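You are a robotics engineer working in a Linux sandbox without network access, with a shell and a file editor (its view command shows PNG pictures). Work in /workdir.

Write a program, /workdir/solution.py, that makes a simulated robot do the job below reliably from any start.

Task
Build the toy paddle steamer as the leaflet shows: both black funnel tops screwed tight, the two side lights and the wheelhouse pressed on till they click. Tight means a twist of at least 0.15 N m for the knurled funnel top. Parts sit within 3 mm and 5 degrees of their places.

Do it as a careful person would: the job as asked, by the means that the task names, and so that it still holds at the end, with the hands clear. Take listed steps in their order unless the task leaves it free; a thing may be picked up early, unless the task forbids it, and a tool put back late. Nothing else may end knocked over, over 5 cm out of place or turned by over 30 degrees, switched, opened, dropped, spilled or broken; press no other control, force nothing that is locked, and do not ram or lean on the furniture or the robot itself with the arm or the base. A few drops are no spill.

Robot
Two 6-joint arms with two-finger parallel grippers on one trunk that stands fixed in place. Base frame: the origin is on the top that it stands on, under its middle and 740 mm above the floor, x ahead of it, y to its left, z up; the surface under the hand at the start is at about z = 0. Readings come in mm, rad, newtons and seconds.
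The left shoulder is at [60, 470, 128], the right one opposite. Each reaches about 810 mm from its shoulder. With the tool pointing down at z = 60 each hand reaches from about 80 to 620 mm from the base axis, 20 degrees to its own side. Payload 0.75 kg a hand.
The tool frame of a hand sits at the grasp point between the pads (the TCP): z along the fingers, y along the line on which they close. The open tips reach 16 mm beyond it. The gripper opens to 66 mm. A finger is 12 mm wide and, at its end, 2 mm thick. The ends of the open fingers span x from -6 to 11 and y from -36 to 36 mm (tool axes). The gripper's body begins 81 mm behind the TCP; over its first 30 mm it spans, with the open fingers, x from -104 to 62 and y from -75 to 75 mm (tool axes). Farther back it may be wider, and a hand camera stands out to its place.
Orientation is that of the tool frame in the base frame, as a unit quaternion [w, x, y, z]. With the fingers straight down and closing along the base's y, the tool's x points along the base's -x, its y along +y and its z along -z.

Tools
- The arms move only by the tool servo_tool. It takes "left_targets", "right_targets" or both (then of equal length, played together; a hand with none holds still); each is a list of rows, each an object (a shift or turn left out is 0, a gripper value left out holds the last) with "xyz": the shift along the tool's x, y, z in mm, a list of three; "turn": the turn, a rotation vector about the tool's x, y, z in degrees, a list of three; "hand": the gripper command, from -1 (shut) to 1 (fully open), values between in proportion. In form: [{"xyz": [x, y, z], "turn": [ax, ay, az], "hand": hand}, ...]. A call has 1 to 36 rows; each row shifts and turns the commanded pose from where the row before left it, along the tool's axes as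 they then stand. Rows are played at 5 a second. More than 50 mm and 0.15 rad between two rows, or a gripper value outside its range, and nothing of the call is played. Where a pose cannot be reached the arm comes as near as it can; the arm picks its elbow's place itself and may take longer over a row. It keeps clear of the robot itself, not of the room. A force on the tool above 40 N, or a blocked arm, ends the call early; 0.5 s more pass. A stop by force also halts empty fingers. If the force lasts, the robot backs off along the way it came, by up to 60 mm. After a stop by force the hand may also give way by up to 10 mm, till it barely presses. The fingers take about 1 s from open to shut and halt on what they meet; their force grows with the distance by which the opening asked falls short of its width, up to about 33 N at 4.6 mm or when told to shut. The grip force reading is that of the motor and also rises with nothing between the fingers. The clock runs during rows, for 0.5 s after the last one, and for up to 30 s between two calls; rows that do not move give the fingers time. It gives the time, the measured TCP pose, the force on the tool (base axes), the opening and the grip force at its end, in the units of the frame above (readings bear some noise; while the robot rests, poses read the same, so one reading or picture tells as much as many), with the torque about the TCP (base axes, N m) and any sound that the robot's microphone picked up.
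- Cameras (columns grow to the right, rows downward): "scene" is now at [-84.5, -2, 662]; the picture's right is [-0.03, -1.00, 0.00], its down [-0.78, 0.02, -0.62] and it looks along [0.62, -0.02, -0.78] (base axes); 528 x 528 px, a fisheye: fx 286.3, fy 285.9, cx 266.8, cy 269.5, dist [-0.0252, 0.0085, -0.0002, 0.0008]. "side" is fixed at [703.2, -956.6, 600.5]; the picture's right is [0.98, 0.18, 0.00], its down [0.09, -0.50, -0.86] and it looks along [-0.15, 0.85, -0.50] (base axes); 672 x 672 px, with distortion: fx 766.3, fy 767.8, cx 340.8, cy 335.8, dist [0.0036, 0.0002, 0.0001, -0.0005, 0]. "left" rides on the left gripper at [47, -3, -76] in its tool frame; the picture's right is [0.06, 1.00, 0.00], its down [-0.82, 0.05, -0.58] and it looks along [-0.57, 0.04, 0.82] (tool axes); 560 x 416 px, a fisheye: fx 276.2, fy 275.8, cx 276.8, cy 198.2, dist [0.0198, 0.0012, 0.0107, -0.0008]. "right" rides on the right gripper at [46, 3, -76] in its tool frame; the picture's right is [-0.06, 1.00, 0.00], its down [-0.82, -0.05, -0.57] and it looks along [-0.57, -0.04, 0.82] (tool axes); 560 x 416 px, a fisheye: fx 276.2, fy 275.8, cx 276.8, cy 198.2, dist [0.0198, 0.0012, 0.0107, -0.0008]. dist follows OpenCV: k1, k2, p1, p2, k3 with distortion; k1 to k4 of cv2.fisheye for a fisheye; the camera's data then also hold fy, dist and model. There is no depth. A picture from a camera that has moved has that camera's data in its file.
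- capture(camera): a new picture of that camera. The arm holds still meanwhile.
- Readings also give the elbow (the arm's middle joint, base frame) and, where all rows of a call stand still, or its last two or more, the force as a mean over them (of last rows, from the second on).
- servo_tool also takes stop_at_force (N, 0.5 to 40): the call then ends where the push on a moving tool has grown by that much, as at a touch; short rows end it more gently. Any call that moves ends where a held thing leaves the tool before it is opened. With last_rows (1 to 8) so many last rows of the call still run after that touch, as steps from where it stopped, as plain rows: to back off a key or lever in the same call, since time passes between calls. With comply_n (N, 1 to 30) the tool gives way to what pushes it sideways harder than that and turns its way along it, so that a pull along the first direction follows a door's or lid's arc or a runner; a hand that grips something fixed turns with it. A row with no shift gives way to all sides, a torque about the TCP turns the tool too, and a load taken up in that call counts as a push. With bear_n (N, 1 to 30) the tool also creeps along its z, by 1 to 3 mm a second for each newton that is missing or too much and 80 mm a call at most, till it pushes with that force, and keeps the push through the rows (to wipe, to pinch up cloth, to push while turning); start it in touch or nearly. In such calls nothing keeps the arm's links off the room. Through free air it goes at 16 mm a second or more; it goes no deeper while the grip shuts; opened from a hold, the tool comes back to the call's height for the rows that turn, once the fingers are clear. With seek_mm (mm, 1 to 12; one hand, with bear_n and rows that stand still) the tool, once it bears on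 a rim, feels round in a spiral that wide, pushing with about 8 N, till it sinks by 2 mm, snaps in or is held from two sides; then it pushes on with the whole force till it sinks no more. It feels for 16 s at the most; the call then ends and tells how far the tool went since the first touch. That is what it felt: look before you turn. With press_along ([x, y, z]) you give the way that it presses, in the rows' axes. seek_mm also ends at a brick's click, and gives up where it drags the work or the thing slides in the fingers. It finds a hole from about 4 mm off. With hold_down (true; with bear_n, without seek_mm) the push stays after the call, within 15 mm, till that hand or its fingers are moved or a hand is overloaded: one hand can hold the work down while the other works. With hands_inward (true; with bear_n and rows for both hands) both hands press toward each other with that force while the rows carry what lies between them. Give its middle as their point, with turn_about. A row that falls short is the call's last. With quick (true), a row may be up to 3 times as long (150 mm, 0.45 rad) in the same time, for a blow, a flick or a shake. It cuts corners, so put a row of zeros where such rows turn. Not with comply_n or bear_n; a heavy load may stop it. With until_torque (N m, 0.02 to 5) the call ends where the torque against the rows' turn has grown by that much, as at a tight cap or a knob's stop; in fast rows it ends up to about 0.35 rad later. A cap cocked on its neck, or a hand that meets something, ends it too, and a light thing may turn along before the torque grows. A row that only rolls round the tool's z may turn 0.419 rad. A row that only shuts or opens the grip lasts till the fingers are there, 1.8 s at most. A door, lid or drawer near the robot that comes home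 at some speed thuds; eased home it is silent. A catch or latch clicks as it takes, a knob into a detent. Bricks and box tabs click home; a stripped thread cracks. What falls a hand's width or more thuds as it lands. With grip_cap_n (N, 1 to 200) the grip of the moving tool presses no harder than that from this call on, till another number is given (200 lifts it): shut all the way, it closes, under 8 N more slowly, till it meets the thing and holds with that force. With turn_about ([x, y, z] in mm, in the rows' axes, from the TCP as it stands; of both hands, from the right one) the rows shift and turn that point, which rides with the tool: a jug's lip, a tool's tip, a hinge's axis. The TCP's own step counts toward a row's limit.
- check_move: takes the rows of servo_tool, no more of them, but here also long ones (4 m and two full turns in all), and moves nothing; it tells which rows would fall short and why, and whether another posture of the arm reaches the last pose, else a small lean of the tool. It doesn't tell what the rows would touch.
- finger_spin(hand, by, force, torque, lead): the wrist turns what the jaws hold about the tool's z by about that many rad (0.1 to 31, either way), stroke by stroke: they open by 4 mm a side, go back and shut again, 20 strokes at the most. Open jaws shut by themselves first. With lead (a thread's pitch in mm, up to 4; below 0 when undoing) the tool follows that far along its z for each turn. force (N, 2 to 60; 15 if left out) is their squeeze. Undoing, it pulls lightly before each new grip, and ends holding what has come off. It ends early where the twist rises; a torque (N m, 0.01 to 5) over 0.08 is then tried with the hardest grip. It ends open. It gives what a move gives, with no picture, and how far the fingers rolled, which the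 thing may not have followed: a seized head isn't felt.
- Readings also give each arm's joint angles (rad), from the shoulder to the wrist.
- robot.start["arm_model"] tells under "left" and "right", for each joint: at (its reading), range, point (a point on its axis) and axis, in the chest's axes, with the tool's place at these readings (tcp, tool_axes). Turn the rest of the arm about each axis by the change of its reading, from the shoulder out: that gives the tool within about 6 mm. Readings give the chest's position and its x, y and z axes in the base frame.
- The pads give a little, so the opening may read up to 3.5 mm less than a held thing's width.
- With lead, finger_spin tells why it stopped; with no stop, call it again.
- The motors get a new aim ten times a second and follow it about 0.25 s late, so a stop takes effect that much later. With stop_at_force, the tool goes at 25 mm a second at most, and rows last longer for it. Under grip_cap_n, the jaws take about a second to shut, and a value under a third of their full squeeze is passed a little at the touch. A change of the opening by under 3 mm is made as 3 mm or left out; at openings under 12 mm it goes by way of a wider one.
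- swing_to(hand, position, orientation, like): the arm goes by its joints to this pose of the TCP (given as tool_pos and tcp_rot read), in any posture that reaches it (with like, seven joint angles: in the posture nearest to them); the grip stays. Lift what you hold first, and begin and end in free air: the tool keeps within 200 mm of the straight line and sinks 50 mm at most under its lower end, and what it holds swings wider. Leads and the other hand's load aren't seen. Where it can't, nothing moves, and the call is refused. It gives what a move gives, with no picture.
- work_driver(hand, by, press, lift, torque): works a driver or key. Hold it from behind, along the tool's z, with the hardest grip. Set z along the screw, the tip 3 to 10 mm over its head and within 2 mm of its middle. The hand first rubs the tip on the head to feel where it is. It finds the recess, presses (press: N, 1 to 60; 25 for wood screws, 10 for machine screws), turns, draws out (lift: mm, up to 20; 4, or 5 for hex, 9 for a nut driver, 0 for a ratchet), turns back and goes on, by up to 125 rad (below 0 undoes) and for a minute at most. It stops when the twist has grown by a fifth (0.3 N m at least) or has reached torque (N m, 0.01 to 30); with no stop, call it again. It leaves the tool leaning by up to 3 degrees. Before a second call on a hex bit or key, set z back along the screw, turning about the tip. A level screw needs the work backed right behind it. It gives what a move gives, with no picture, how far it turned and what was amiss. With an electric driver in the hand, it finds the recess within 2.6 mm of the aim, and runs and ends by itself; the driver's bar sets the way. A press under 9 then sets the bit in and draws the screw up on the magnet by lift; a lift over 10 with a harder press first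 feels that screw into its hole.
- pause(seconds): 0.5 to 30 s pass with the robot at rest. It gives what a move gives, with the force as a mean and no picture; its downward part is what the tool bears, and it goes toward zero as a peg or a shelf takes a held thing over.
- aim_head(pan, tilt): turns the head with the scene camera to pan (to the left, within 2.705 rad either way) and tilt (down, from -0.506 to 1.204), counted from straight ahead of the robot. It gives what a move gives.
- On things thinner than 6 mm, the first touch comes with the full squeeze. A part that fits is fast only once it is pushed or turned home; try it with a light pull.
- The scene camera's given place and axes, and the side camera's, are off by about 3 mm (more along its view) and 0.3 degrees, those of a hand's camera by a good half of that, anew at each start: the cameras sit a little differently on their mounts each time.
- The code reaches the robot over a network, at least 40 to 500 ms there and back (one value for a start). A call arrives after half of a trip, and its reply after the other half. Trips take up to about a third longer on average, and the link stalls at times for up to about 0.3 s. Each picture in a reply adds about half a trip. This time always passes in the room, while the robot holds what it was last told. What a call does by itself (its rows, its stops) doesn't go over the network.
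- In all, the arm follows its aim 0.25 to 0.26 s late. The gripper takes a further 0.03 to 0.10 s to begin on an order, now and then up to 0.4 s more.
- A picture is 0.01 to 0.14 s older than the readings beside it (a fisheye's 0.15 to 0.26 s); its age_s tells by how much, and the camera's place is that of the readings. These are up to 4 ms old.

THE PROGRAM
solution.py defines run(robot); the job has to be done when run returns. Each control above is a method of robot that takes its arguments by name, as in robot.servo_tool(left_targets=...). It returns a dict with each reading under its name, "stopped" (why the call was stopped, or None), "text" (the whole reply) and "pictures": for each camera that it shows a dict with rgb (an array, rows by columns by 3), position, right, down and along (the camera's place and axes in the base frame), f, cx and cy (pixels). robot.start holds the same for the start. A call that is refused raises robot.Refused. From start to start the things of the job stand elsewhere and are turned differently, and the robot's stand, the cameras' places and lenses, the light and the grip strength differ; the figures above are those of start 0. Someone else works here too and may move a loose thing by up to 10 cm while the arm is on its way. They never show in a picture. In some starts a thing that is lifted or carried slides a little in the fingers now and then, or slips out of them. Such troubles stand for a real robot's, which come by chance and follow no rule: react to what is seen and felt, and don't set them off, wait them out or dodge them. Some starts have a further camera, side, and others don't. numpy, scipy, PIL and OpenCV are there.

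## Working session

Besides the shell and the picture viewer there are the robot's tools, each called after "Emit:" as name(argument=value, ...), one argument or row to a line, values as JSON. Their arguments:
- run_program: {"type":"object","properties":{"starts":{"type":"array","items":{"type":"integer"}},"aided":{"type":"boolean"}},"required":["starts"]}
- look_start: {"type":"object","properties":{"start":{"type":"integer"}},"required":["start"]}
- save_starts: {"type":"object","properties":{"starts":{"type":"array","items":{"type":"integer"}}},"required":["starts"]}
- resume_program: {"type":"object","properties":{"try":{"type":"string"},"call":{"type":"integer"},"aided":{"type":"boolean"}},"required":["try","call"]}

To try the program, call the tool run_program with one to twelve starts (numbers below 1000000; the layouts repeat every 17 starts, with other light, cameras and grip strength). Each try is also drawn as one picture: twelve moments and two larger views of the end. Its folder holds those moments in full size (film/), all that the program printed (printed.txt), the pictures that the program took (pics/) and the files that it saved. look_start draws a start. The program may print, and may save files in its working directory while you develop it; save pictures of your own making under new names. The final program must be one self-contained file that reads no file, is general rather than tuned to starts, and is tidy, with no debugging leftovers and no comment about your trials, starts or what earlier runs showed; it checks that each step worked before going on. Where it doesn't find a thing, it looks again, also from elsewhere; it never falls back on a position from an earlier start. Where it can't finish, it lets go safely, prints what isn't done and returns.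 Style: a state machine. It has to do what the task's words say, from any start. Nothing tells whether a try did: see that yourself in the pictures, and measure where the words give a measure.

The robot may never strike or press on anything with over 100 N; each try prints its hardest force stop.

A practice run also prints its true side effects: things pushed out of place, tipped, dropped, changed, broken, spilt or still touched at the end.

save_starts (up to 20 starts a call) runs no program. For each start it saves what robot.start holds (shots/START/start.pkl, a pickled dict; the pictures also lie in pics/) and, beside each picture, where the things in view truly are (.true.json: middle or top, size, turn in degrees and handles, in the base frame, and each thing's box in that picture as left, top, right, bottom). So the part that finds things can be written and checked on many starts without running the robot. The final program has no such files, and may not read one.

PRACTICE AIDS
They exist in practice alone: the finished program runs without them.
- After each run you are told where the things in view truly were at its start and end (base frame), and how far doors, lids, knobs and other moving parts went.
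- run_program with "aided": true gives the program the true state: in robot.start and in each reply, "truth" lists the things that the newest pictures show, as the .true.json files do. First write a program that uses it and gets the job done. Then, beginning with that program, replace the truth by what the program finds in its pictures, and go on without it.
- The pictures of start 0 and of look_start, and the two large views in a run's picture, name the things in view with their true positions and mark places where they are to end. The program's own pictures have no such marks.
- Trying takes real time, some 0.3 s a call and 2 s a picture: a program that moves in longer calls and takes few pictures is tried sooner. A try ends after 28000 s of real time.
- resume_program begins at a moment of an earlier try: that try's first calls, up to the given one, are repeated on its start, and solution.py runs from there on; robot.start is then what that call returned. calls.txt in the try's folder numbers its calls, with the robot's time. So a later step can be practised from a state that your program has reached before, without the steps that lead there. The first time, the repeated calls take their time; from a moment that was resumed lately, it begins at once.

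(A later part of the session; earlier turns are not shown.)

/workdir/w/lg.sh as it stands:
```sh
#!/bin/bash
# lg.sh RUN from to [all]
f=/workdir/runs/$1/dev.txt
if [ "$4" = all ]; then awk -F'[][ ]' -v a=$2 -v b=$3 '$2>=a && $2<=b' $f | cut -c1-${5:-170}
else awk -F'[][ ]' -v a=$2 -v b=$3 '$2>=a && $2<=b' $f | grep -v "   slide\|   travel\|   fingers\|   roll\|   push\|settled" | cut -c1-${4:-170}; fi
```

```bash
cd /workdir/src; cat l_drive.py
```

```text
# ---------------------------------------------------------------------------
# Moving an arm whose joints sag and stick
# ---------------------------------------------------------------------------

MOST_ROWS = 36
LIGHT_GRIP, FULL_GRIP = 16, 200
SNUG_TWIST, TIGHT_TWIST = 0.09, 0.22
RUB_STROKE, LANDING_FORCE = 3.5, 13


class Setback(Exception):
    """Something did not go as planned; the job takes stock and tries again."""


class NoPath(Setback):
    pass


def play(q):
    """How far each joint may stay behind its aim before it moves; more where it bears more."""
    reach = np.linalg.norm(chain(q)[6][..., :2, 3], axis=-1)
    return (np.multiply.outer(np.maximum(reach - 300, 0), [0, 0.0275, 0.013, 0, 0, 0]) + [5.7, 6, 4.5, 1.5, 1.5, 2.5]) / 1000


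def sag(q):
    """How far the aim has to lead the joints for the arm's own weight."""
    return play(q) * [0, -1, -1, 0, 0, 0] + [0, -0.007, -0.0045, 0, 0.001, 0]


def rows_through(aims):
    """Rows for servo_tool that lead through joint angles, split where they would be too long."""
    poses = chain(aims)[6]
    rows = []
    for k, move in enumerate(inverse(poses[:-1]) @ poses[1:]):
        count = 1 + int(max(norm(move[:3, 3]) / 47, norm(rotvec(move[:3, :3])) / 0.14))
        part = chain(np.linspace(aims[k], aims[k + 1], count + 1))[6]
        rows += [{"xyz": T[:3, 3].tolist(), "turn": np.degrees(rotvec(T[:3, :3])).tolist()}
                 for T in inverse(part[:-1]) @ part[1:]]
    return rows


class Drive:
    """Commands one arm. A joint follows its aim with a bias, and with some play on each change of direction."""

    def __init__(self, robot, world, arm):
        self.robot, self.world, self.arm = robot, world, arm
        self.aim, self.bias, self.edge = arm.q, np.zeros(6), np.zeros(6)
        self.heard, self.drags = "", []

    def call(self, control, **arguments):
        try:
            reply = getattr(self.robot, control)(**arguments)
        except self.robot.Refused as refusal:
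            raise Setback(str(refusal))
        for arm in self.world.arms:
            arm.note(reply)
        self.heard += str(reply.get("heard", ""))
        return reply

    def clicked(self):
        return "snap" in self.heard or "click" in self.heard

    def servo(self, rows, **options):
        """Plays rows; the aim is lost where they are stopped or fall short."""
        for first in range(0, len(rows), MOST_ROWS):
            reply = self.call("servo_tool", **{self.arm.name + "_targets": rows[first:first + MOST_ROWS]}, **options)
            if reply["stopped"] or "out of reach" in reply["text"]:
                self.fix_aim()
                if reply["stopped"] or len(rows) > 4:
                    raise Setback(reply["stopped"] or "out of reach")
        return reply

    def command(self, aims, opening=None, **options):
        rows = rows_through(np.vstack([self.aim, aims]))
        if opening is not None:
            rows[0]["hand"] = 2 * float(opening) / FULL_OPENING - 1
        self.aim = aims[-1]
        self.servo(rows, **options)

    def fingers(self, opening, force=FULL_GRIP):
        self.servo([{"hand": 2 * float(opening) / FULL_OPENING - 1}], grip_cap_n=force)

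    def roll(self, angle):
        """Rolls the hand about its own axis, and tells by how much the twist exceeds that of free turning."""
        count = 1 + int(abs(angle) / 0.35)
        self.aim = self.aim + np.r_[np.zeros(5), angle]
        self.edge[5] = np.sign(angle)
        reply = self.servo([{"turn": [0, 0, float(np.degrees(angle / count))]}] * count)
        twist = -np.dot(reply[self.arm.name + "_torque"], self.arm.tool.pose()[:3, 2])
        excess = twist - np.median(self.drags or twist)
        if angle > 0 and excess < SNUG_TWIST:
            self.drags.append(twist)
        return excess

    def lead(self, q):
        return q + sag(q) + self.bias + self.edge * play(q)

    def learn_bias(self, gain):
        error = self.aim - self.lead(self.arm.q)
        if np.abs(error).max() > 0.07:
            self.fix_aim()
        else:
            self.bias = np.clip(self.bias + gain * error, -0.045, 0.045)

    def fix_aim(self):
        """Sets the arm's aim outright, to stay where it is; rows only ever shift the aim."""
        self.aim, self.edge = self.arm.q, np.zeros(6)
        aim = self.lead(self.arm.q)
        T = self.arm.shoulder @ chain(aim)[6]
        x, y, z, w = Rotation.from_matrix(T[:3, :3]).as_quat().tolist()
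        with suppress(Setback):
            self.call("swing_to", hand=self.arm.name, position=T[:3, 3].tolist(), orientation=[w, x, y, z],
                      like=self.arm.readings)
            self.aim = aim

    def travel(self, path, opening=None):
        """Goes through free air along postures, one for each row."""
        moves = np.diff(np.vstack([self.arm.q, path]), axis=0)
        edges = np.clip(moves / 0.02, -0.7, 0.7)
        self.edge = edges[-1]
        self.command(path + sag(path) + self.bias + edges * play(path), opening)
        self.learn_bias(0.3)

    def slide(self, T, pace=8.0, opening=None, free=True, **options):
        """Moves the tool in a straight line to a pose, by so many mm a row, as far as the arm reaches."""
        arm = self.arm
        start = arm.tool.pose()
        twist = difference(T, start)
        shares = np.linspace(0, 1, 2 + int(max(norm(twist[:3]), 100 * norm(twist[3:])) / pace))[1:]
        path = arm.angles(nudged(start, np.outer(shares, twist)))
        able = (arm.leeway(path) > min(arm.leeway(arm.q), 0) - 0.05) & (np.abs(path - arm.q).max(1) < 1.5)
        path = path[np.logical_and.accumulate(able)] if able[0] else arm.q[None]
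        change = path[-1] - arm.q
        self.edge = np.where(np.abs(change) > 0.2 * play(arm.q), np.sign(change), self.edge)
        self.command(self.lead(path), opening, **options)
        if free and arm.force[2] > LANDING_FORCE and arm.tool.pose()[2, 3] > T[2, 3] + 5:
            self.fix_aim()
            raise Setback("the hand has landed on something")
        if free:
            self.learn_bias(0.5)

    def miss(self, T, point):
        """How far a point that rides with the tool is from its place at a pose; sideways counts most."""
        now = self.arm.tool.pose()
        off = apply(T, point) - apply(now, point)
        return max(norm(off[:2]), abs(off[2]) / 3, 35 * norm(difference(T, now)[3:]))

    def settle(self, T, tolerance, point=TIP, tries=6):
        """Corrects the tool's pose till it is within a tolerance; the wrist alone makes the finest moves."""
        arm = self.arm
        for attempt in range(tries):
            if self.miss(T, point) < tolerance * (1 + 0.12 * attempt):
                break
            now = arm.tool.pose()
            off = apply(T, point) - apply(now, point)
            wrist = self.jacobian(apply(now, point))[:, 3:5]
            turns = np.linalg.solve(wrist[:2].T @ wrist[:2] + 400 * np.eye(2), wrist[:2].T @ off[:2])
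            twist = wrist @ turns
            rest = max(norm(off[:2] - twist[:2]), abs(off[2] - twist[2]) / 3,
                       35 * norm(difference(T, now)[3:] - twist[3:]))
            if rest < 0.85 * tolerance:
                self.command((self.aim + np.r_[0, 0, 0, turns, 0])[None])
            else:
                self.slide(T)

    def jacobian(self, point):
        """How each joint moves a point that rides with the tool."""
        arm = self.arm
        frames = [pose(-point) @ arm.base.local @ T for T in chain(arm.q + arm.joints.offset)]
        return joint_twists(frames)

    def give(self):
        """By how many mm the tool yields to one newton from below."""
        return (self.jacobian(self.arm.tool.pose()[:3, 3])[2] ** 2 / STIFFNESS).sum()

    def push(self, point, force, rows=2):
        """Leans straight down on a point of whatever the hand touches, by aiming each joint past its place."""
        q = self.arm.q
        strain = -force * self.jacobian(point)[2] / STIFFNESS
        self.edge = np.where(np.abs(strain) > 0.2 * play(q), np.sign(strain), 0)
        self.command(np.linspace(self.aim, self.lead(q) + strain, rows + 1)[1:])

    def rub(self, point, aside):
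        """Rubs a point to and fro with the wrist, while the soft forearm draws it so many mm aside."""
        levers = np.linalg.norm(self.jacobian(point)[:3, 3:5], axis=0)
        turns = np.c_[np.full(12, aside), RUB_STROKE * np.sin(np.arange(1, 13) * np.pi / 2 - np.pi / 4)] / levers
        self.command(self.aim + np.pad(turns, ((0, 1), (3, 1))))
```

```bash
cd /workdir/src; head -300 m_job.py
```

```text
# ---------------------------------------------------------------------------
# The job: a state machine whose states are methods, each returning the next
# ---------------------------------------------------------------------------

HEAD_AIMS = [(0, 0.85), (0.45, 0.8), (-0.45, 0.8), (0, 1.1)]
MOST_TRIES, MOST_TOWS, MOST_STROKES, MOST_LOOKS, MOST_SETBACKS, MOST_LENIENCE = 10, 6, 9, 40, 40, 0.12
PITCH, STROKE, AXLE, MOST_SWING = 2.0, 2.6, np.array([0, 0, 10.0]), 0.2
PRESSES = (6, 11, 16, 20, 24, 28, 31)
PECKS = [(0, 0), (0, 0), (1.5, 0), (-1.5, 0), (0, 1.5), (0, -1.5)]


class Job:
    def __init__(self, robot):
        self.robot = robot
        self.world = World(robot.start)
        self.planner = Planner(self.world)
        self.drives = {arm: Drive(robot, self.world, arm) for arm in self.world.arms}
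        self.todo = list(STEPS)
        self.tries = self.tows = self.strokes = self.setbacks = 0
        self.carry = self.course = self.lifted_from = self.hold = self.fit = None
        self.fast = self.stalled = False
        self.eyes = []

    def run(self, state):
        while state:
            try:
                state = state()
            except Setback:
                state = self.recover

    @property
    def step(self):
        return self.todo[0]

    @property
    def part(self):
        return self.world.things[self.step.part]

    @property
    def arm(self):
        return self.carry.arm

    @property
    def drive(self):
        return self.drives[self.arm]

    # Moving and looking

    def go(self, arm, goal, opening=None):
        """Takes an arm to a posture, after parking the other one."""
        if goal is not PARKED:
            self.park(self.world.other(arm))
        path = self.planner.path(arm, goal, max(arm.width, opening or 0))
        if path is None:
            raise NoPath("no free path")
        self.drives[arm].travel(path, opening)

    def park(self, arm):
        if norm(arm.q - PARKED) > 0.2:
            self.go(arm, PARKED)

    def go_to(self, arm, T, opening=None):
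        self.go(arm, arm.angles(T), opening)

    def look(self, arm):
        self.drives[arm].call("pause", seconds=0.5)
        view = self.world.view(arm.name, self.robot.capture(camera=arm.name)["pictures"][arm.name])
        view.take_stock(arm)
        return view

    def look_at(self, point, distance):
        """Looks at a point with an empty hand, from somewhere else than the last times."""
        arm, T = self.planner.viewpoint(point, distance, self.eyes)
        if arm is None:
            return None
        self.eyes.append((T @ arm.camera.local)[:3, 3])
        try:
            self.go_to(arm, T, FULL_OPENING)
        except Setback:
            return None
        return self.look(arm)

    def look_around(self):
        """Parks the arms, and looks from the head for the hull and the furniture."""
        world = self.world
        wanted = [thing for thing in world.things.values() if thing.kind in FURNITURE + (HULL,)]
        for arm in world.arms:
            self.park(arm)
        drive = self.drives[world.arms[0]]
        for pan, tilt in HEAD_AIMS:
            drive.call("aim_head", pan=pan, tilt=tilt)
            drive.call("pause", seconds=0.5)
            view = world.view("scene", self.robot.capture(camera="scene")["pictures"]["scene"])
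            view.follow_all(wanted)
            world.hull.found = view.saw(world.hull)
            view.discover(wanted)
            if not world.hull.found and world.hull.pose()[:3, 3].any():
                view.hunt(world.hull)
            if all(thing.found for thing in wanted):
                break

    def search(self, wanted):
        """Looks over the table, nearest first to where the things should be, till they are all found."""
        world = self.world
        x, y = grid(np.arange(230, 680, 110), np.arange(-680, 681, 170))
        spots = np.c_[x, y, np.full(len(x), 10.0)]
        spots = spots[gaps([thing.placed() for thing in world.known() if thing.kind in (EASEL, BIN)], spots, 0) > 15]
        visited, looks, clues = np.zeros((0, 3)), dict.fromkeys(wanted, 0), []
        while len(visited) < MOST_LOOKS and not all(thing.found for thing in wanted):
            thing = min(wanted, key=lambda thing: (thing.found, looks[thing] // 4))
            thing.lenience = min(thing.lenience + 0.015, MOST_LENIENCE)
            looks[thing] += 1
            likely = world.likely_place(thing)
            choices = np.vstack([likely, spots])
            visits = (np.linalg.norm(choices[:, None] - visited, axis=2) < 50).sum(1)
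            visited = np.vstack([visited, choices[(np.linalg.norm(choices - likely, axis=1) + 90 * visits ** 2).argmin()]])
            view = self.look_at(visited[-1], 170 + 0.8 * thing.kind.shape.radius)
            if view and thing.handled and not thing.found:
                clues = clues[-2:] + [Clue(view, thing)]
                if len(clues) > 1:
                    rummage(view, thing, clues)

    # States

    def survey(self):
        """Lifts the hands aside, and finds everything on the table."""
        for arm, drive in self.drives.items():
            path = densely([arm.q, arm.q + 0.3 * LIFT, PARKED + 0.15 * LIFT, PARKED], 45)[1:]
            drive.travel(np.minimum(path, HIGHEST), FULL_OPENING)
            drive.fix_aim()
        self.look_around()
        if not self.world.things["easel"].found:
            return self.finish
        self.search([thing for thing in self.world.things.values() if thing.kind not in FURNITURE])
        return self.choose

    def choose(self):
        """Takes up the leaflet's next step, moving the hull first if it lies badly."""
        world = self.world
        if not self.todo or self.tries >= MOST_TRIES:
            return self.finish
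        self.tries += 1
        self.planner.restless = np.clip(self.tries - 3, 0, 3)
        self.part.lenience = min(0.04 * (self.tries - 1), MOST_LENIENCE)
        if not world.hull.found:
            self.look_around()
        self.search([world.hull, self.part])
        if not (world.hull.found and self.part.found):
            return self.finish
        if self.tows < MOST_TOWS:
            self.carry, self.course = Harbour(world).plan(self.planner, self.todo, self.stalled)
            if self.carry:
                return self.tow
        return self.inspect

    def tow(self):
        """Carries the hull along its course."""
        arm, drive, hull = self.arm, self.drive, self.world.hull
        self.tows, self.tries = self.tows + 1, self.tries - 1
        self.grasp()
        hold = inverse(arm.tool.pose()) @ hull.pose()
        hull.put(arm.tool, hold, sigmas(1, 0.01))
        tools, height = self.course @ inverse(hold), self.course[0, 2, 3]
        self.stalled = not self.stalled
        try:
            drive.slide(raised(arm.tool.pose(), height), 4)
            drive.settle(tools[0], 2, tries=2)
            drive.travel(densely([arm.q, *arm.angles(tools[1:])], 14)[1:])
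            drive.settle(raised(tools[-1], min(height, 30) - height), 2, tries=2 * (height > 30))
            drive.settle(raised(tools[-1], 6 - height), 2, tries=2)
            self.stalled = False
        finally:
            lowered = raised(arm.tool.pose(), -2 - hull.pose()[2, 3])
            hull.put(None, station_poses(station(hull.pose())), sigmas((6, 6, 0.3), (0.003, 0.003, 0.1)))
            drive.slide(lowered, 3, free=False)
        self.let_go()
        self.look(arm)
        return self.choose

    def inspect(self):
        """Has a good look at the part, and plans how to carry it."""
        part = self.part
        view = self.look_at(apply(part.pose(), part.kind.shape.centre), 120 + 0.7 * part.kind.shape.radius)
        if view and part.found:
            view.reconsider(part)
        if not (view and view.saw(part)):
            part.found = part.found and self.tries % 3 != 0
            return self.choose
        if not self.step.fastening and view.saw_boat(part) and self.world.seated(self.step):
            return self.tick_off
        self.carry = self.planner.carry(self.step)
        if self.carry:
            return self.take
        seatable = any(self.planner.seat_costs(arm, self.step).min() < BRUSHING_COST for arm in self.world.arms)
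        return self.rake if seatable and part.parent is None and part.kind is not MAST and self.tries > 1 else self.choose

    def rake(self):
        """Sweeps a part that no grip can get at out into the open, with the tips of the shut fingers."""
        part = self.part
        arm, start, sweep = self.planner.raking(part)
        if arm is None:
            return self.choose
        drive, before = self.drives[arm], part.pose()
        self.go_to(arm, raised(start, 35), FULL_OPENING)
        missed = self.look(arm).missed(part)
        shift = (part.pose() - before)[:3, 3]
        if missed or norm(shift) > 12:
            return self.choose
        start = pose(shift) @ start
        drive.fingers(0)
        drive.settle(raised(start, 8), 1.2)
        drive.slide(raised(start, -1), 3, free=False)
        drive.slide(pose(sweep) @ raised(start, -1), 4, free=False)
        swept = pose(sweep - RUN_UP * unit(sweep)) @ part.pose()
        part.put(None, swept, resting_sigmas(part.kind, swept, 10))
        self.world.doubt_trays()
        drive.slide(raised(arm.tool.pose(), 35), 5, free=False)
        return self.choose

    def grasp(self):
        """Closes the hand on the thing to be carried, if it is still where it was."""
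        arm, drive, carry, thing = self.arm, self.drive, self.carry, self.carry.thing
        planned = thing.pose() @ carry.grip
        self.go_to(arm, backed(planned, thing.kind.hover), FULL_OPENING)
        missed = self.look(arm).missed(thing)
        twist = difference(thing.pose() @ carry.grip, planned)
        if missed or norm(twist[:3]) > 12 or norm(twist[3:]) > 0.2:
            raise Setback("the thing is not where it was")
        target = thing.pose() @ carry.grip
        drive.slide(backed(target, 18), opening=opened(carry.width, SPARE_TO_TAKE))
        drive.settle(backed(target, 18), 1.5)
        self.planner.shunned.append(target)
        drive.slide(target, 5)
        drive.settle(target, 0.9, tries=4)
        if drive.miss(target, TIP) > 3.5:
            raise Setback("the hand does not get to the thing")
        drive.fingers(0)
        if abs(arm.width + 1.3 - carry.width) > 2.2:
            raise Setback("the fingers did not close on the thing alone")
        self.planner.shunned.pop()

    def take(self):
        """Picks the part up; one that is on its peg or thread already is only gripped anew."""
        arm, part = self.arm, self.part
        rise, tray = self.planner.rise(part), self.world.tray_wall_under(part)
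        self.grasp()
        self.drive.heard, self.fast = "", False
        if part.rides_on(self.world.hull):
            return self.press if self.step.fastening == PRESSED else self.wind_back
        hold = inverse(arm.tool.pose()) @ part.pose()
        pinch = apply(hold @ self.carry.grip, TIP)
        part.put(arm.tool, pose((0, -pinch[1], 0)) @ hold, sigmas((1, 0.4, 1), 0.025))
        arm.held, part.handled = part, True
        self.lifted_from, self.hold = arm.tool.pose(), None
        self.drive.slide(raised(self.lifted_from, rise))
        view = self.check_hold(1)
        if tray and view.left_its_place(tray):
            return self.put_back
        return self.insert if self.carry.stop is None else self.set_down

    def put_back(self):
        """Leaves a part where it was, as its tray has come along with it."""
        self.tries += MOST_TRIES // 2
        self.world.doubt_trays()
        self.drive.slide(raised(self.lifted_from, -2), 3, free=False)
        self.part.put(None, self.part.pose(), sigmas(2, 0.03))
        self.let_go()
        return self.choose

    def bring(self, goals, rise, care=0):
        """Carries the held part to hang over one of its goals, and returns that goal's pose and tilt."""
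        arm = self.arm
        for goal, tilt in self.planner.placings(arm, goals, rise, care):
            with suppress(NoPath):
                self.hold = arm.held.local
                self.go_to(arm, raised(goal @ tilt, rise) @ inverse(self.hold))
                return goal, tilt
        raise Setback("the part cannot be placed with this grip")

    def check_hold(self, doubt):
        """Looks at the held part, which may have slid down or swung round in the fingers."""
        arm, part = self.arm, self.arm.held
        if arm.width < self.carry.width - 6:
            raise Setback("the part has left the fingers")
        part.loosen(doubt * sigmas((0.3, 0.1, 0.3), (0.005, 0.03, 0.005)))
        part.loosen(doubt * sigmas((0, 0, 0.6), (0, 0, 0.07 * (part.kind is MAST))), arm.tool.pose()[:3, :3].T)
        view = self.look(arm)
        if self.hold is not None and norm(difference(part.local, self.hold)[3:]) > MOST_SWING:
            raise Setback("the part has swung round since the move was planned")
        return view

    def let_go(self):
        """Stops pushing, opens the fingers and backs off."""
        arm = self.arm
        self.drive.push(arm.tool.pose()[:3, 3], 0)
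        self.drive.fingers(opened(arm.width + 1.5, SPARE_TO_LEAVE))
        arm.held = None
        self.drive.slide(backed(arm.tool.pose(), self.carry.thing.kind.hover), 7)
```

```bash
cd /workdir/src; tail -n +301 m_job.py
```

```text
    def set_down(self):
        """Sets the part down on the table, to take it again with a better grip."""
        arm, part = self.arm, self.part
        stops = [(stop, 2 * RESTAGING_COST) for stop in self.planner.stops(part)]
        stops += [(self.carry.stop, 0)] * (self.carry.stop is not None)
        goal, tilt = self.bring([(stop, tilt, cost + extra) for stop, cost in stops
                                 for tilt, extra in part.kind.landings(stop)], 25)
        self.check_hold(1)
        tool = goal @ tilt @ inverse(part.local)
        with suppress(Setback):
            self.drive.slide(raised(tool, 5))
            self.drive.settle(raised(tool, 5), 1.5, tries=2)
            self.drive.slide(raised(tool, -1.5), 3, free=False)
        part.put(None, goal, resting_sigmas(part.kind, goal, 3))
        self.let_go()
        self.look(arm)
        return self.choose

    def insert(self):
        """Lowers the part to its seat; where it lands on a rim, it is lifted and tried a little to one side."""
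        drive, step = self.drive, self.step
        seat = self.world.seat(step)
        goals = [(raised(seat, drop), UPRIGHT, drop / 8) for drop in sorted({0, step.drop / 2, step.drop})]
        goal, _ = self.bring(goals, step.slide + 14, step.care)
        drop = goal[2, 3] - seat[2, 3]
        self.fit = inverse(seat) @ raised(goal, -drop)
        end = step.slide - 3 if step.fastening else drop
        rim = step.slide
        for number, peck in enumerate(PECKS):
            self.line_up(rim, peck, 0.3 if number else 1)
            if self.lower(rim, end):
                return {PRESSED: self.press, SCREWED: self.start_thread}.get(step.fastening, self.release)
            rim = min(self.height(), step.slide)
            drive.slide(raised(self.arm.tool.pose(), rim + 6 - self.height()), free=False)
        raise Setback("the part does not go in")

    def tool_at(self, height):
        """The tool's pose with the held part so far above its seat."""
        return raised(self.world.seat(self.step) @ self.fit, height) @ inverse(self.part.local)

    def height(self):
        return self.part.pose()[2, 3] - self.world.seat(self.step)[2, 3]

    def find_boat(self):
        """Swings a large part aside for a look at the boat that it hides."""
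        over = self.tool_at(self.step.slide + 14)
        self.drive.slide(over)
        self.drive.slide(self.planner.peek(self.arm, over), 12)
        seen = self.look(self.arm).saw_boat()
        self.drive.slide(over, 12)
        return seen

    def line_up(self, rim, peck, doubt):
        """Looks and corrects, till the part hangs just over the rim that it has to pass.

        A peck shifts it along the line of sight, where the camera tells least, and across it.
        """
        drive, hidden = self.drive, self.part.kind.large
        seen = hidden and (rim < self.step.slide - 6 or self.find_boat())
        for _ in range(4):
            seen = self.check_hold(doubt).saw_boat() or hidden and seen
            foot, doubt = self.part.local[:3, 3], 0.3
            if not seen or drive.miss(self.tool_at(self.height()), foot) > 25:
                raise Setback("the boat is not where it was")
            if drive.miss(self.tool_at(rim + 6), foot) < 2.5:
                break
            drive.settle(self.tool_at(max(rim + 6, self.height() - 15)), 1.5, foot, 2)
            drive.settle(self.tool_at(rim + 6), 1.5, foot, 3)
        sight = heading((self.part.pose() - self.arm.camera.pose())[:3, 3])
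        target = pose(apply(turn(2, sight), (*peck, 0))) @ self.tool_at(rim + 2.5)
        drive.slide(target)
        drive.settle(target, 0.5, foot)
        if drive.miss(target, foot) > 3:
            raise Setback("the hand does not get to the seat")

    def lower(self, rim, end):
        """Follows the part down to a height; False if it sticks on the way, or has only given in the fingers."""
        drive = self.drive
        home = end + np.clip((self.step.slide - end) / 3, 1.5, 3)
        wanted = max(rim - 5, end - 1.5)
        drive.slide(raised(self.arm.tool.pose(), wanted - self.height()), 3, free=False)
        while True:
            if self.height() > max(wanted + 3, end + 1.5):
                drive.push(self.part.pose()[:3, 3], 5)
            if self.height() > max(wanted + 3, home) and not self.coax():
                return False
            if self.height() < home:
                self.check_hold(1)
                return self.height() < home + 2
            wanted = max(end - 1.5, self.height() - np.clip(10 * drive.give(), 6, 20))
            drive.slide(self.tool_at(wanted), 5, free=False)

    def coax(self):
        """Rubs the part about on the rim that it bears on, and tells whether it has sunk."""
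        stuck = self.height()
        for aside in (0, 5, -5, -5, 5):
            self.drive.rub(self.part.pose()[:3, 3], aside)
            if self.height() < stuck - 1.5:
                break
        self.check_hold(1)
        return self.height() < stuck - 1.5

    def bear_down(self):
        """Leans on the part, harder and harder, till it clicks or the hand slides past it."""
        drive, part = self.drive, self.part
        home = raised(self.arm.tool.pose(), -self.height())
        with suppress(Setback):
            for force in PRESSES:
                off = (self.arm.tool.pose() - home)[:3, 3]
                if drive.clicked() or norm(off[:2]) > 5 or off[2] < -2.5:
                    break
                drive.push(part.pose()[:3, 3], force)
        drive.push(part.pose()[:3, 3], 1)
        self.fast = drive.clicked()

    def press(self):
        """Presses the held part on till it clicks."""
        self.bear_down()
        return self.release

    def on_peg(self):
        off = (self.part.pose() - self.world.seat(self.step))[:3, 3]
        return self.step.fastening == PRESSED and norm(off[:2]) < 3 and off[2] < self.step.slide

    def thumb(self):
        """Presses a part that stands on its peg without having clicked, with the fingertips astride its crown."""
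        arm, drive, part = self.arm, self.drive, self.part
        if self.look(arm).saw(part) and self.on_peg():
            axes = arm.tool.pose()[:3, :3]
            nail = TIP - (4 * np.clip(10 * axes[2, 0], -1, 1), 0, 0)
            tool = pose(apply(part.pose(), part.kind.shape.high * UP), axes) @ pose(-nail)
            drive.fingers(0.4 * self.carry.width)
            drive.slide(raised(tool, 8))
            drive.settle(raised(tool, 5), 0.8, nail)
            drive.slide(raised(tool, -2), 3, free=False)
            self.bear_down()
            drive.slide(backed(arm.tool.pose(), 25), 7)
        return self.verify

    def start_thread(self):
        """Gives the top its first turn; from then on it is a part of the boat."""
        arm, drive, part = self.arm, self.drive, self.part
        drive.push(part.pose()[:3, 3], 5)
        drive.roll(np.clip(STROKE - arm.q[5], 0.1, 1))
        part.put(self.world.hull, raised(self.step.seat, self.height()), sigmas((0.3, 0.3, 1), 0.003))
        arm.held = None
        return self.wind_back

    def wind_back(self):
        """Opens the fingers, rolls back, and takes the top lightly about its middle."""
        arm, drive, part, hull = self.arm, self.drive, self.part, self.world.hull
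        self.strokes += 1
        if self.strokes % MOST_STROKES == 0:
            raise Setback("the top does not get tight")
        drive.push(part.pose()[:3, 3], 0)
        drive.fingers(opened(self.carry.width, SPARE_TO_TAKE))
        drive.roll(-STROKE - 0.1 - arm.q[5])
        drive.roll(0.1)
        hull.loosen(sigmas((1.5, 1.5, 0), (0, 0, 0.02)))
        part.loosen(sigmas((0, 0, 0.7), 0))
        view = self.look(arm)
        target = pose(part.pose()[:3, 3] + 16 * UP) @ turn(2, heading(-arm.tool.pose()[:3, 0])) @ DOWN
        if not (view.saw(part) or view.saw_boat()) or drive.miss(target, AXLE) > 6:
            raise Setback("the top is not between the fingers")
        drive.settle(target, 0.7, AXLE, 4)
        drive.fingers(0, LIGHT_GRIP)
        return self.screw

    def screw(self):
        """Turns the top down by one stroke, in short pieces near its seat, where the light grip slips."""
        arm, drive, part = self.arm, self.drive, self.part
        drive.push(part.pose()[:3, 3], 3)
        while arm.q[5] < STROKE - 0.2:
            angle = np.clip(min(2 * np.pi * (self.height() - 1.2) / PITCH, STROKE - arm.q[5]), 0.25, 1.3)
            if abs(arm.width + 1 - self.carry.width) > 3:
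                raise Setback("the fingers are not on the top")
            if drive.roll(angle) > SNUG_TWIST:
                return self.tighten
            part.local = raised(part.local, -PITCH * angle / (2 * np.pi))
        return self.wind_back

    def tighten(self):
        """Grips the top hard, leans on it so that the boat stays put, and turns it till the twist is enough."""
        drive = self.drive
        drive.fingers(0)
        drive.push(self.part.pose()[:3, 3], 10)
        for _ in range(12):
            twist = drive.roll(0.025)
            if twist > TIGHT_TWIST:
                break
        if twist < TIGHT_TWIST:
            return self.wind_back
        if self.height() > 2.5:
            raise Setback("the top binds above its seat")
        self.fast = True
        return self.release

    def release(self):
        """Lets go of the part at its seat."""
        step = self.step
        proud = step.fastening == PRESSED and not self.fast
        self.part.put(self.world.things[step.base], raised(step.seat, proud * step.slide / 2),
                      sigmas(0.3, 0.003) if self.fast else sigmas((1, 1, 3), (0.025, 0.025, 0.06)))
        self.world.hull.loosen(sigmas((2, 2, 0), (0, 0, 0.02)))
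        self.let_go()
        return self.thumb if proud else self.verify

    def verify(self):
        """Looks whether the part sits right; if it is not even on its peg, it counts as a loose thing again."""
        world, part, step = self.world, self.part, self.step
        view = self.look(self.arm)
        for _ in range(3):
            shown = view and view.saw(part) and view.saw_boat(part)
            if self.fast if step.fastening else shown and world.seated(step):
                return self.tick_off
            part.loosen(sigmas((1, 1, 3), 0.03))
            view = self.look_at(apply(part.pose(), part.kind.shape.centre), 110 + 0.5 * part.kind.shape.radius)
        part.found = bool(view and view.saw(part))
        if not (part.found and self.on_peg()):
            part.put(None, part.pose(), sigmas(2, 0.03))
        return self.choose

    def tick_off(self):
        """Counts the step as done, and the part as a part of the boat."""
        self.part.put(self.world.things[self.step.base], self.step.seat, sigmas((0.4, 0.4, 0.3), 0.004))
        self.todo.pop(0)
        self.tries = self.tows = self.strokes = 0
        self.eyes, self.planner.shunned = [], []
        return self.choose

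    def recover(self):
        """Gets the hand clear after a setback; a part that it still holds is tried again, or else set down."""
        self.setbacks += 1
        if self.setbacks > MOST_SETBACKS:
            return self.finish
        self.world.doubt_trays()
        if self.carry is None:
            return self.choose
        world, arm, part = self.world, self.arm, self.arm.held
        if part and arm.width < self.carry.width - 6:
            part.put(None, part.pose(), 0)
            part.found, arm.held = False, None
        if arm.held is None:
            if arm.width < FULL_OPENING - 1:
                self.let_go()
            return self.choose
        self.tries += 1
        self.drive.slide(raised(arm.tool.pose(), self.planner.rise(part)), 5)
        if not self.look(arm).saw_boat():
            self.look_around()
        return self.insert if self.carry.stop is None and self.tries % 3 and world.hull.found else self.set_down

    def finish(self):
        """Sets down what is still held, takes the hands away, and tells what is left undone."""
        if self.carry and self.arm.held:
            with suppress(Setback):
                self.set_down()
        for arm in self.world.arms:
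            with suppress(Setback):
                self.park(arm)
        if self.todo:
            print("Not done:", ", ".join(step.part for step in self.todo))


def run(robot):
    job = Job(robot)
    job.run(job.survey)
```

```bash
cd /workdir/w; ./lg.sh 039_start84 672 1000 200 | grep -v "look v\|settled" | cut -c1-210 | head -120
```

```text
[672 1075] CHOOSE aft funnel try 0.0 h -79.2 [494.5 -53.7 -32.1]
[672 1075]   course 16.0 (22, [array([494., -54., -32.]), array([ 422., -102.,   88.])]) cost 48.0 now 70.6 1.5s
[672 1075]   course 60.0 (43, [array([494., -54., -32.]), array([278., 318.,  16.])]) cost 14.5 now 70.6 1.7s
[672 1075]   towing hull right cost 3.5 lean 30 griptilt 30 w 9.1 at [517. -69. 141.] stop None (22, [array([494., -54., -32.]), array([ 422., -102.,   88.])])
[672 1075] TOW aft funnel try 1.0 h -79.2 [494.5 -53.7 -32.1]
[693 1118] CHOOSE aft funnel try 0.0 h -79.4 [ 423.4 -101.5   87.4]
[693 1118]   course 60.0 (76, [array([ 423., -101.,   87.]), array([291., 319.,  15.])]) cost 15.6 now 40.7 1.6s
[693 1118]   towing hull right cost 9.9 lean 20 griptilt 20 w 9.1 at [425. -74. 106.] stop None (8, [array([ 423., -101.,   87.]), array([507., -98.,  74.])])
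[693 1118] TOW aft funnel try 1.0 h -79.4 [ 423.4 -101.5   87.4]
[716 1157] CHOOSE aft funnel try 0.0 h -79.3 [509.9 -95.6  73.5]
[716 1157]   course 16.0 (9, [array([510., -96.,  73.]), array([414., -84.,  91.])]) cost 45.6 now 56.8 1.7s
[716 1157]   course 60.0 (69, [array([510., -96.,  73.]), array([282., 312.,  19.])]) cost 15.4 now 56.8 1.7s
[716 1157]   towing hull right cost 11.0 lean 30 griptilt 30 w 9.1 at [517. -70. 105.] stop None (3, [array([510., -96.,  73.]), array([534., -80.,  66.])])
[716 1157] TOW aft funnel try 1.0 h -79.3 [509.9 -95.6  73.5]
[733 1182] CHOOSE aft funnel try 0.0 h -79.3 [532.9 -78.   66.1]
[733 1182]   course 16.0 (10, [array([533., -78.,  66.]), array([ 425., -102.,   90.])]) cost 46.3 now 57.7 1.6s
[733 1182]   course 60.0 (65, [array([533., -78.,  66.]), array([305., 330.,  12.])]) cost 15.0 now 57.7 1.7s
[733 1182]   towing hull left cost 7.5 lean 60 griptilt 60 w 9.1 at [539. -50. 139.] stop None (65, [array([533., -78.,  66.]), array([305., 330.,  12.])])
[733 1182] TOW aft funnel try 1.0 h -79.3 [532.9 -78.   66.1]
[747 1211]    !! servo_tool stopped in row 5 (left hand): the force on the tool passed its limit at 40 N (the readings are from after the stop); the commanded pose is now the measured one []
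[748 1212]     fix_aim
[749 1215] SETBACK stopped in row 5 (left hand): the force on the tool passed its limit at 40 N (the readings are from after the stop); the commanded pose is now the measured one
[749 1215] RECOVER aft funnel try 0.0 h -79.3 [541.4 -65.1  64.1]
[752 1219] CHOOSE aft funnel try 0.0 h -79.3 [541.4 -65.1  64.1]
[752 1219] INSPECT aft funnel try 1.0 h -79.3 [541.4 -65.1  64.1]
[755 1223]   seated False [174.1 164.8 -79.5] 0.8
[755 1223]   plan aft funnel left cost 6.0 lean 11 griptilt 10 w 23.6 at [459. 136.  42.] stop (array([430.,   0.,   0.]), array([0., 0., 1.])) 6.9s
[755 1223] TAKE aft funnel try 1.0 h -79.3 [543.1 -66.7  64.2]
[767 1242]   hold h -54.9 -> -53.9 moved [-1.   0.1 -0.6  0.  -1.3  0. ]
[767 1242] SET_DOWN aft funnel try 1.0 h -53.9 [543.2 -66.4  64.2]
[770 1248]   hold h -57.5 -> -57.5 moved [-0.   0.1 -0.  -0.1 -0.   0. ]
[777 1256] CHOOSE aft funnel try 1.0 h -83.7 [543.4 -66.4  64.2]
[777 1256] INSPECT aft funnel try 2.0 h -83.7 [543.4 -66.4  64.2]
[781 1265]   seated False [ 38.7 131.3 -83.6] 0.5
[781 1265]   plan aft funnel right cost 1.8 lean 30 griptilt 30 w 23.6 at [428.  -3.  37.] stop None 0.2s
[781 1265] TAKE aft funnel try 2.0 h -83.5 [543.3 -66.5  64.2]
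[795 1279]   hold h -58.3 -> -56.7 moved [-0.2  0.2  0.3 -0.  -1.6 -0. ]
[795 1279] INSERT aft funnel try 2.0 h -56.7 [543.3 -66.5  64.1]
[798 1284]   hold h 61.2 -> 60.3 moved [-0.1  0.1  0.2 -0.2 -0.1  0. ]
[803 1288]   hold h 60.0 -> 60.2 moved [-0.1  0.   0.1 -0.1 -0.  -0.1]
[814 1299]   hold h 1.0 -> 0.7 moved [-0.1  0.  -0.1 -0.2 -0.8  0.1]
[814 1299]   lower from 51.0 to 0.0 True h 0.7 xy [0.4 0.5]
[814 1299] RELEASE aft funnel try 2.0 h 0.7 [543.4 -66.6  64.1]
[817 1304] VERIFY aft funnel try 2.0 h 0.0 [543.4 -66.6  64.1]
[819 1305]   seated True [0.1 0.1 0.1] 2.1
[819 1305] TICK_OFF aft funnel try 2.0 h 0.1 [543.2 -66.6  64. ]
[819 1305] CHOOSE fore funnel try 0.0 h -83.5 [543.2 -66.6  64. ]
[819 1305]   course 16.0 (12, [array([543., -67.,  64.]), array([ 423., -103.,   88.])]) cost 38.3 now 51.9 1.7s
[819 1305]   course 60.0 (65, [array([543., -67.,  64.]), array([291., 317.,  16.])]) cost 14.7 now 51.9 1.7s
[819 1305]   towing hull right cost 2.4 lean 30 griptilt 30 w 9.1 at [555. -43. 106.] stop None (12, [array([543., -67.,  64.]), array([ 423., -103.,   88.])])
[819 1305] TOW fore funnel try 1.0 h -83.5 [543.2 -66.6  64. ]
[839 1339] CHOOSE fore funnel try 0.0 h -83.4 [423.4 -99.7  88.5]
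[839 1339]   course 60.0 (56, [array([ 423., -100.,   89.]), array([303., 332.,  11.])]) cost 15.1 now 31.9 1.6s
[839 1339]   towing hull right cost 9.9 lean 20 griptilt 20 w 9.1 at [424. -72. 106.] stop None (7, [array([ 423., -100.,   89.]), array([469., -78.,  53.])])
[839 1339] TOW fore funnel try 1.0 h -83.4 [423.4 -99.7  88.5]
[861 1374] CHOOSE fore funnel try 0.0 h -83.3 [469.  -74.6  52.4]
[861 1374]   course 16.0 (8, [array([469., -75.,  52.]), array([421., -99.,  88.])]) cost 37.7 now 45.8 1.6s
[861 1374]   course 60.0 (68, [array([469., -75.,  52.]), array([301., 333.,  10.])]) cost 14.1 now 45.8 1.6s
[861 1374]   towing hull left cost 9.3 lean 60 griptilt 60 w 9.1 at [482. -49. 139.] stop None (68, [array([469., -75.,  52.]), array([301., 333.,  10.])])
[861 1374] TOW fore funnel try 1.0 h -83.3 [469.  -74.6  52.4]
[875 1412]    !! servo_tool stopped in row 20 (left hand): the force on the tool passed its limit at 40 N (the readings are from after the stop); the commanded pose is now the measured one []
[876 1413]     fix_aim
[877 1416] SETBACK stopped in row 20 (left hand): the force on the tool passed its limit at 40 N (the readings are from after the stop); the commanded pose is now the measured one
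[877 1416] RECOVER fore funnel try 0.0 h -83.3 [624.5  52.2  28.9]
[880 1420] CHOOSE fore funnel try 0.0 h -83.3 [624.5  52.2  28.9]
[880 1420]   course 60.0 (51, [array([624.,  52.,  29.]), array([300., 328.,  11.])]) cost 13.8 now 59.3 1.7s
[880 1420]   towing hull left cost 6.3 lean 50 griptilt 50 w 9.1 at [646.  69. 104.] stop None (51, [array([624.,  52.,  29.]), array([300., 328.,  11.])])
[880 1420] TOW fore funnel try 1.0 h -83.3 [624.5  52.2  28.9]
[894 1442]    !! servo_tool stopped in row 2 (left hand): the force on the tool passed its limit at 40 N (the readings are from after the stop); the commanded pose is now the measured one []
[895 1442]     fix_aim
[896 1444] SETBACK stopped in row 2 (left hand): the force on the tool passed its limit at 40 N (the readings are from after the stop); the commanded pose is now the measured one
[896 1444] RECOVER fore funnel try 0.0 h -83.3 [616.9  62.1  29.6]
[899 1448] CHOOSE fore funnel try 0.0 h -83.3 [616.9  62.1  29.6]
[899 1448]   course 60.0 (55, [array([617.,  62.,  30.]), array([281., 314.,  24.])]) cost 13.9 now 56.0 1.6s
[899 1448]   towing hull left cost 14.8 lean 60 griptilt 60 w 9.1 at [636.  77. 139.] stop None (14, [array([617.,  62.,  30.]), array([510.,  -5., -24.])])
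[899 1448] TOW fore funnel try 1.0 h -83.3 [616.9  62.1  29.6]
[902 1456] SETBACK the thing is not where it was
[902 1456] RECOVER fore funnel try 0.0 h -83.6 [623.9  50.8  33.9]
[902 1456] CHOOSE fore funnel try 0.0 h -83.6 [623.9  50.8  33.9]
[902 1456]   course 60.0 (54, [array([624.,  51.,  34.]), array([276., 315.,  16.])]) cost 12.7 now 58.6 1.7s
[902 1456]   towing hull left cost 8.0 lean 60 griptilt 60 w 9.1 at [642.  73. 134.] stop None (54, [array([624.,  51.,  34.]), array([276., 315.,  16.])])
[902 1456] TOW fore funnel try 1.0 h -83.6 [623.9  50.8  33.9]
[916 1482]    !! servo_tool stopped in row 4 (left hand): the force on the tool passed its limit at 40 N (the readings are from after the stop); the commanded pose is now the measured one []
[917 1482]     fix_aim
[918 1485] SETBACK stopped in row 4 (left hand): the force on the tool passed its limit at 40 N (the readings are from after the stop); the commanded pose is now the measured one
[918 1485] RECOVER fore funnel try 0.0 h -83.4 [621.2  68.6  33.7]
[921 1489] CHOOSE fore funnel try 0.0 h -83.4 [621.2  68.6  33.7]
[921 1489] INSPECT fore funnel try 1.0 h -83.4 [621.2  68.6  33.7]
[924 1496]   seated False [-202.8  186.8  -83.3] 0.9
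[924 1496]   plan fore funnel left cost 5.4 lean 51 griptilt 50 w 23.6 at [389. 127.  35.] stop None 6.4s
[924 1496] TAKE fore funnel try 1.0 h -83.4 [631.4  58.6  32.8]
[927 1508]   hunt hull False [630.9  58.6   0.6]
[935 1518]   hold h -60.7 -> -59.8 moved [-0.9  0.2 -0.2 -0.4  0.2  0.5]
[935 1518] INSERT fore funnel try 1.0 h -59.8 [630.9  58.6  32.7]
[938 1525]   hold h 69.8 -> 67.3 moved [ 0.1 -0.   0.2  0.1  1.4 -0.1]
[944 1530]   hold h 62.0 -> 61.6 moved [-0.2 -0.  -0.1  0.1  0.7 -0.2]
[949 1535]     fix_aim
[949 1535] SETBACK the hand has landed on something
[949 1535] RECOVER fore funnel try 1.0 h 61.8 [627.7  60.7  34. ]
[952 1538] INSERT fore funnel try 2.0 h 74.7 [627.6  60.8  34. ]
[955 1541]   hold h 62.2 -> 61.6 moved [-0.2  0.  -0.  -0.   0.3 -0. ]
[959 1545]     fix_aim
[959 1545] SETBACK the hand has landed on something
[959 1545] RECOVER fore funnel try 2.0 h 61.8 [627.4  60.8  34. ]
[962 1548] SET_DOWN fore funnel try 3.0 h 63.9 [627.2  60.8  33.9]
[965 1556]   hold h -50.2 -> -49.7 moved [ 0.   0.1  0.   0.  -1.  -0.1]
[974 1565] CHOOSE fore funnel try 3.0 h -72.4 [627.3  60.8  33.9]
[974 1565] INSPECT fore funnel try 4.0 h -72.4 [627.3  60.8  33.9]
[977 1570]   seated False [ 18.1 335.2 -74.2] 89.2
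[977 1570]   plan fore funnel left cost 5.8 lean 39 griptilt 50 w 23.6 at [513. 384.  20.] stop None 5.6s
[977 1570] TAKE fore funnel try 4.0 h -73.1 [628.9  51.4  32.3]
[987 1587]   hold h -49.8 -> -47.6 moved [ 0.5  0.5  0.   0.   3.7 -0.1]
[987 1587] INSERT fore funnel try 4.0 h -47.6 [628.9  51.4  32.2]
[990 1594]   hold h 69.6 -> 69.1 moved [-0.1 -0.1 -0.1 -0.   1.4  0.1]
[997 1600]   hold h 61.1 -> 60.7 moved [ 0.  -0.   0.   0.   0.5  0.1]
```

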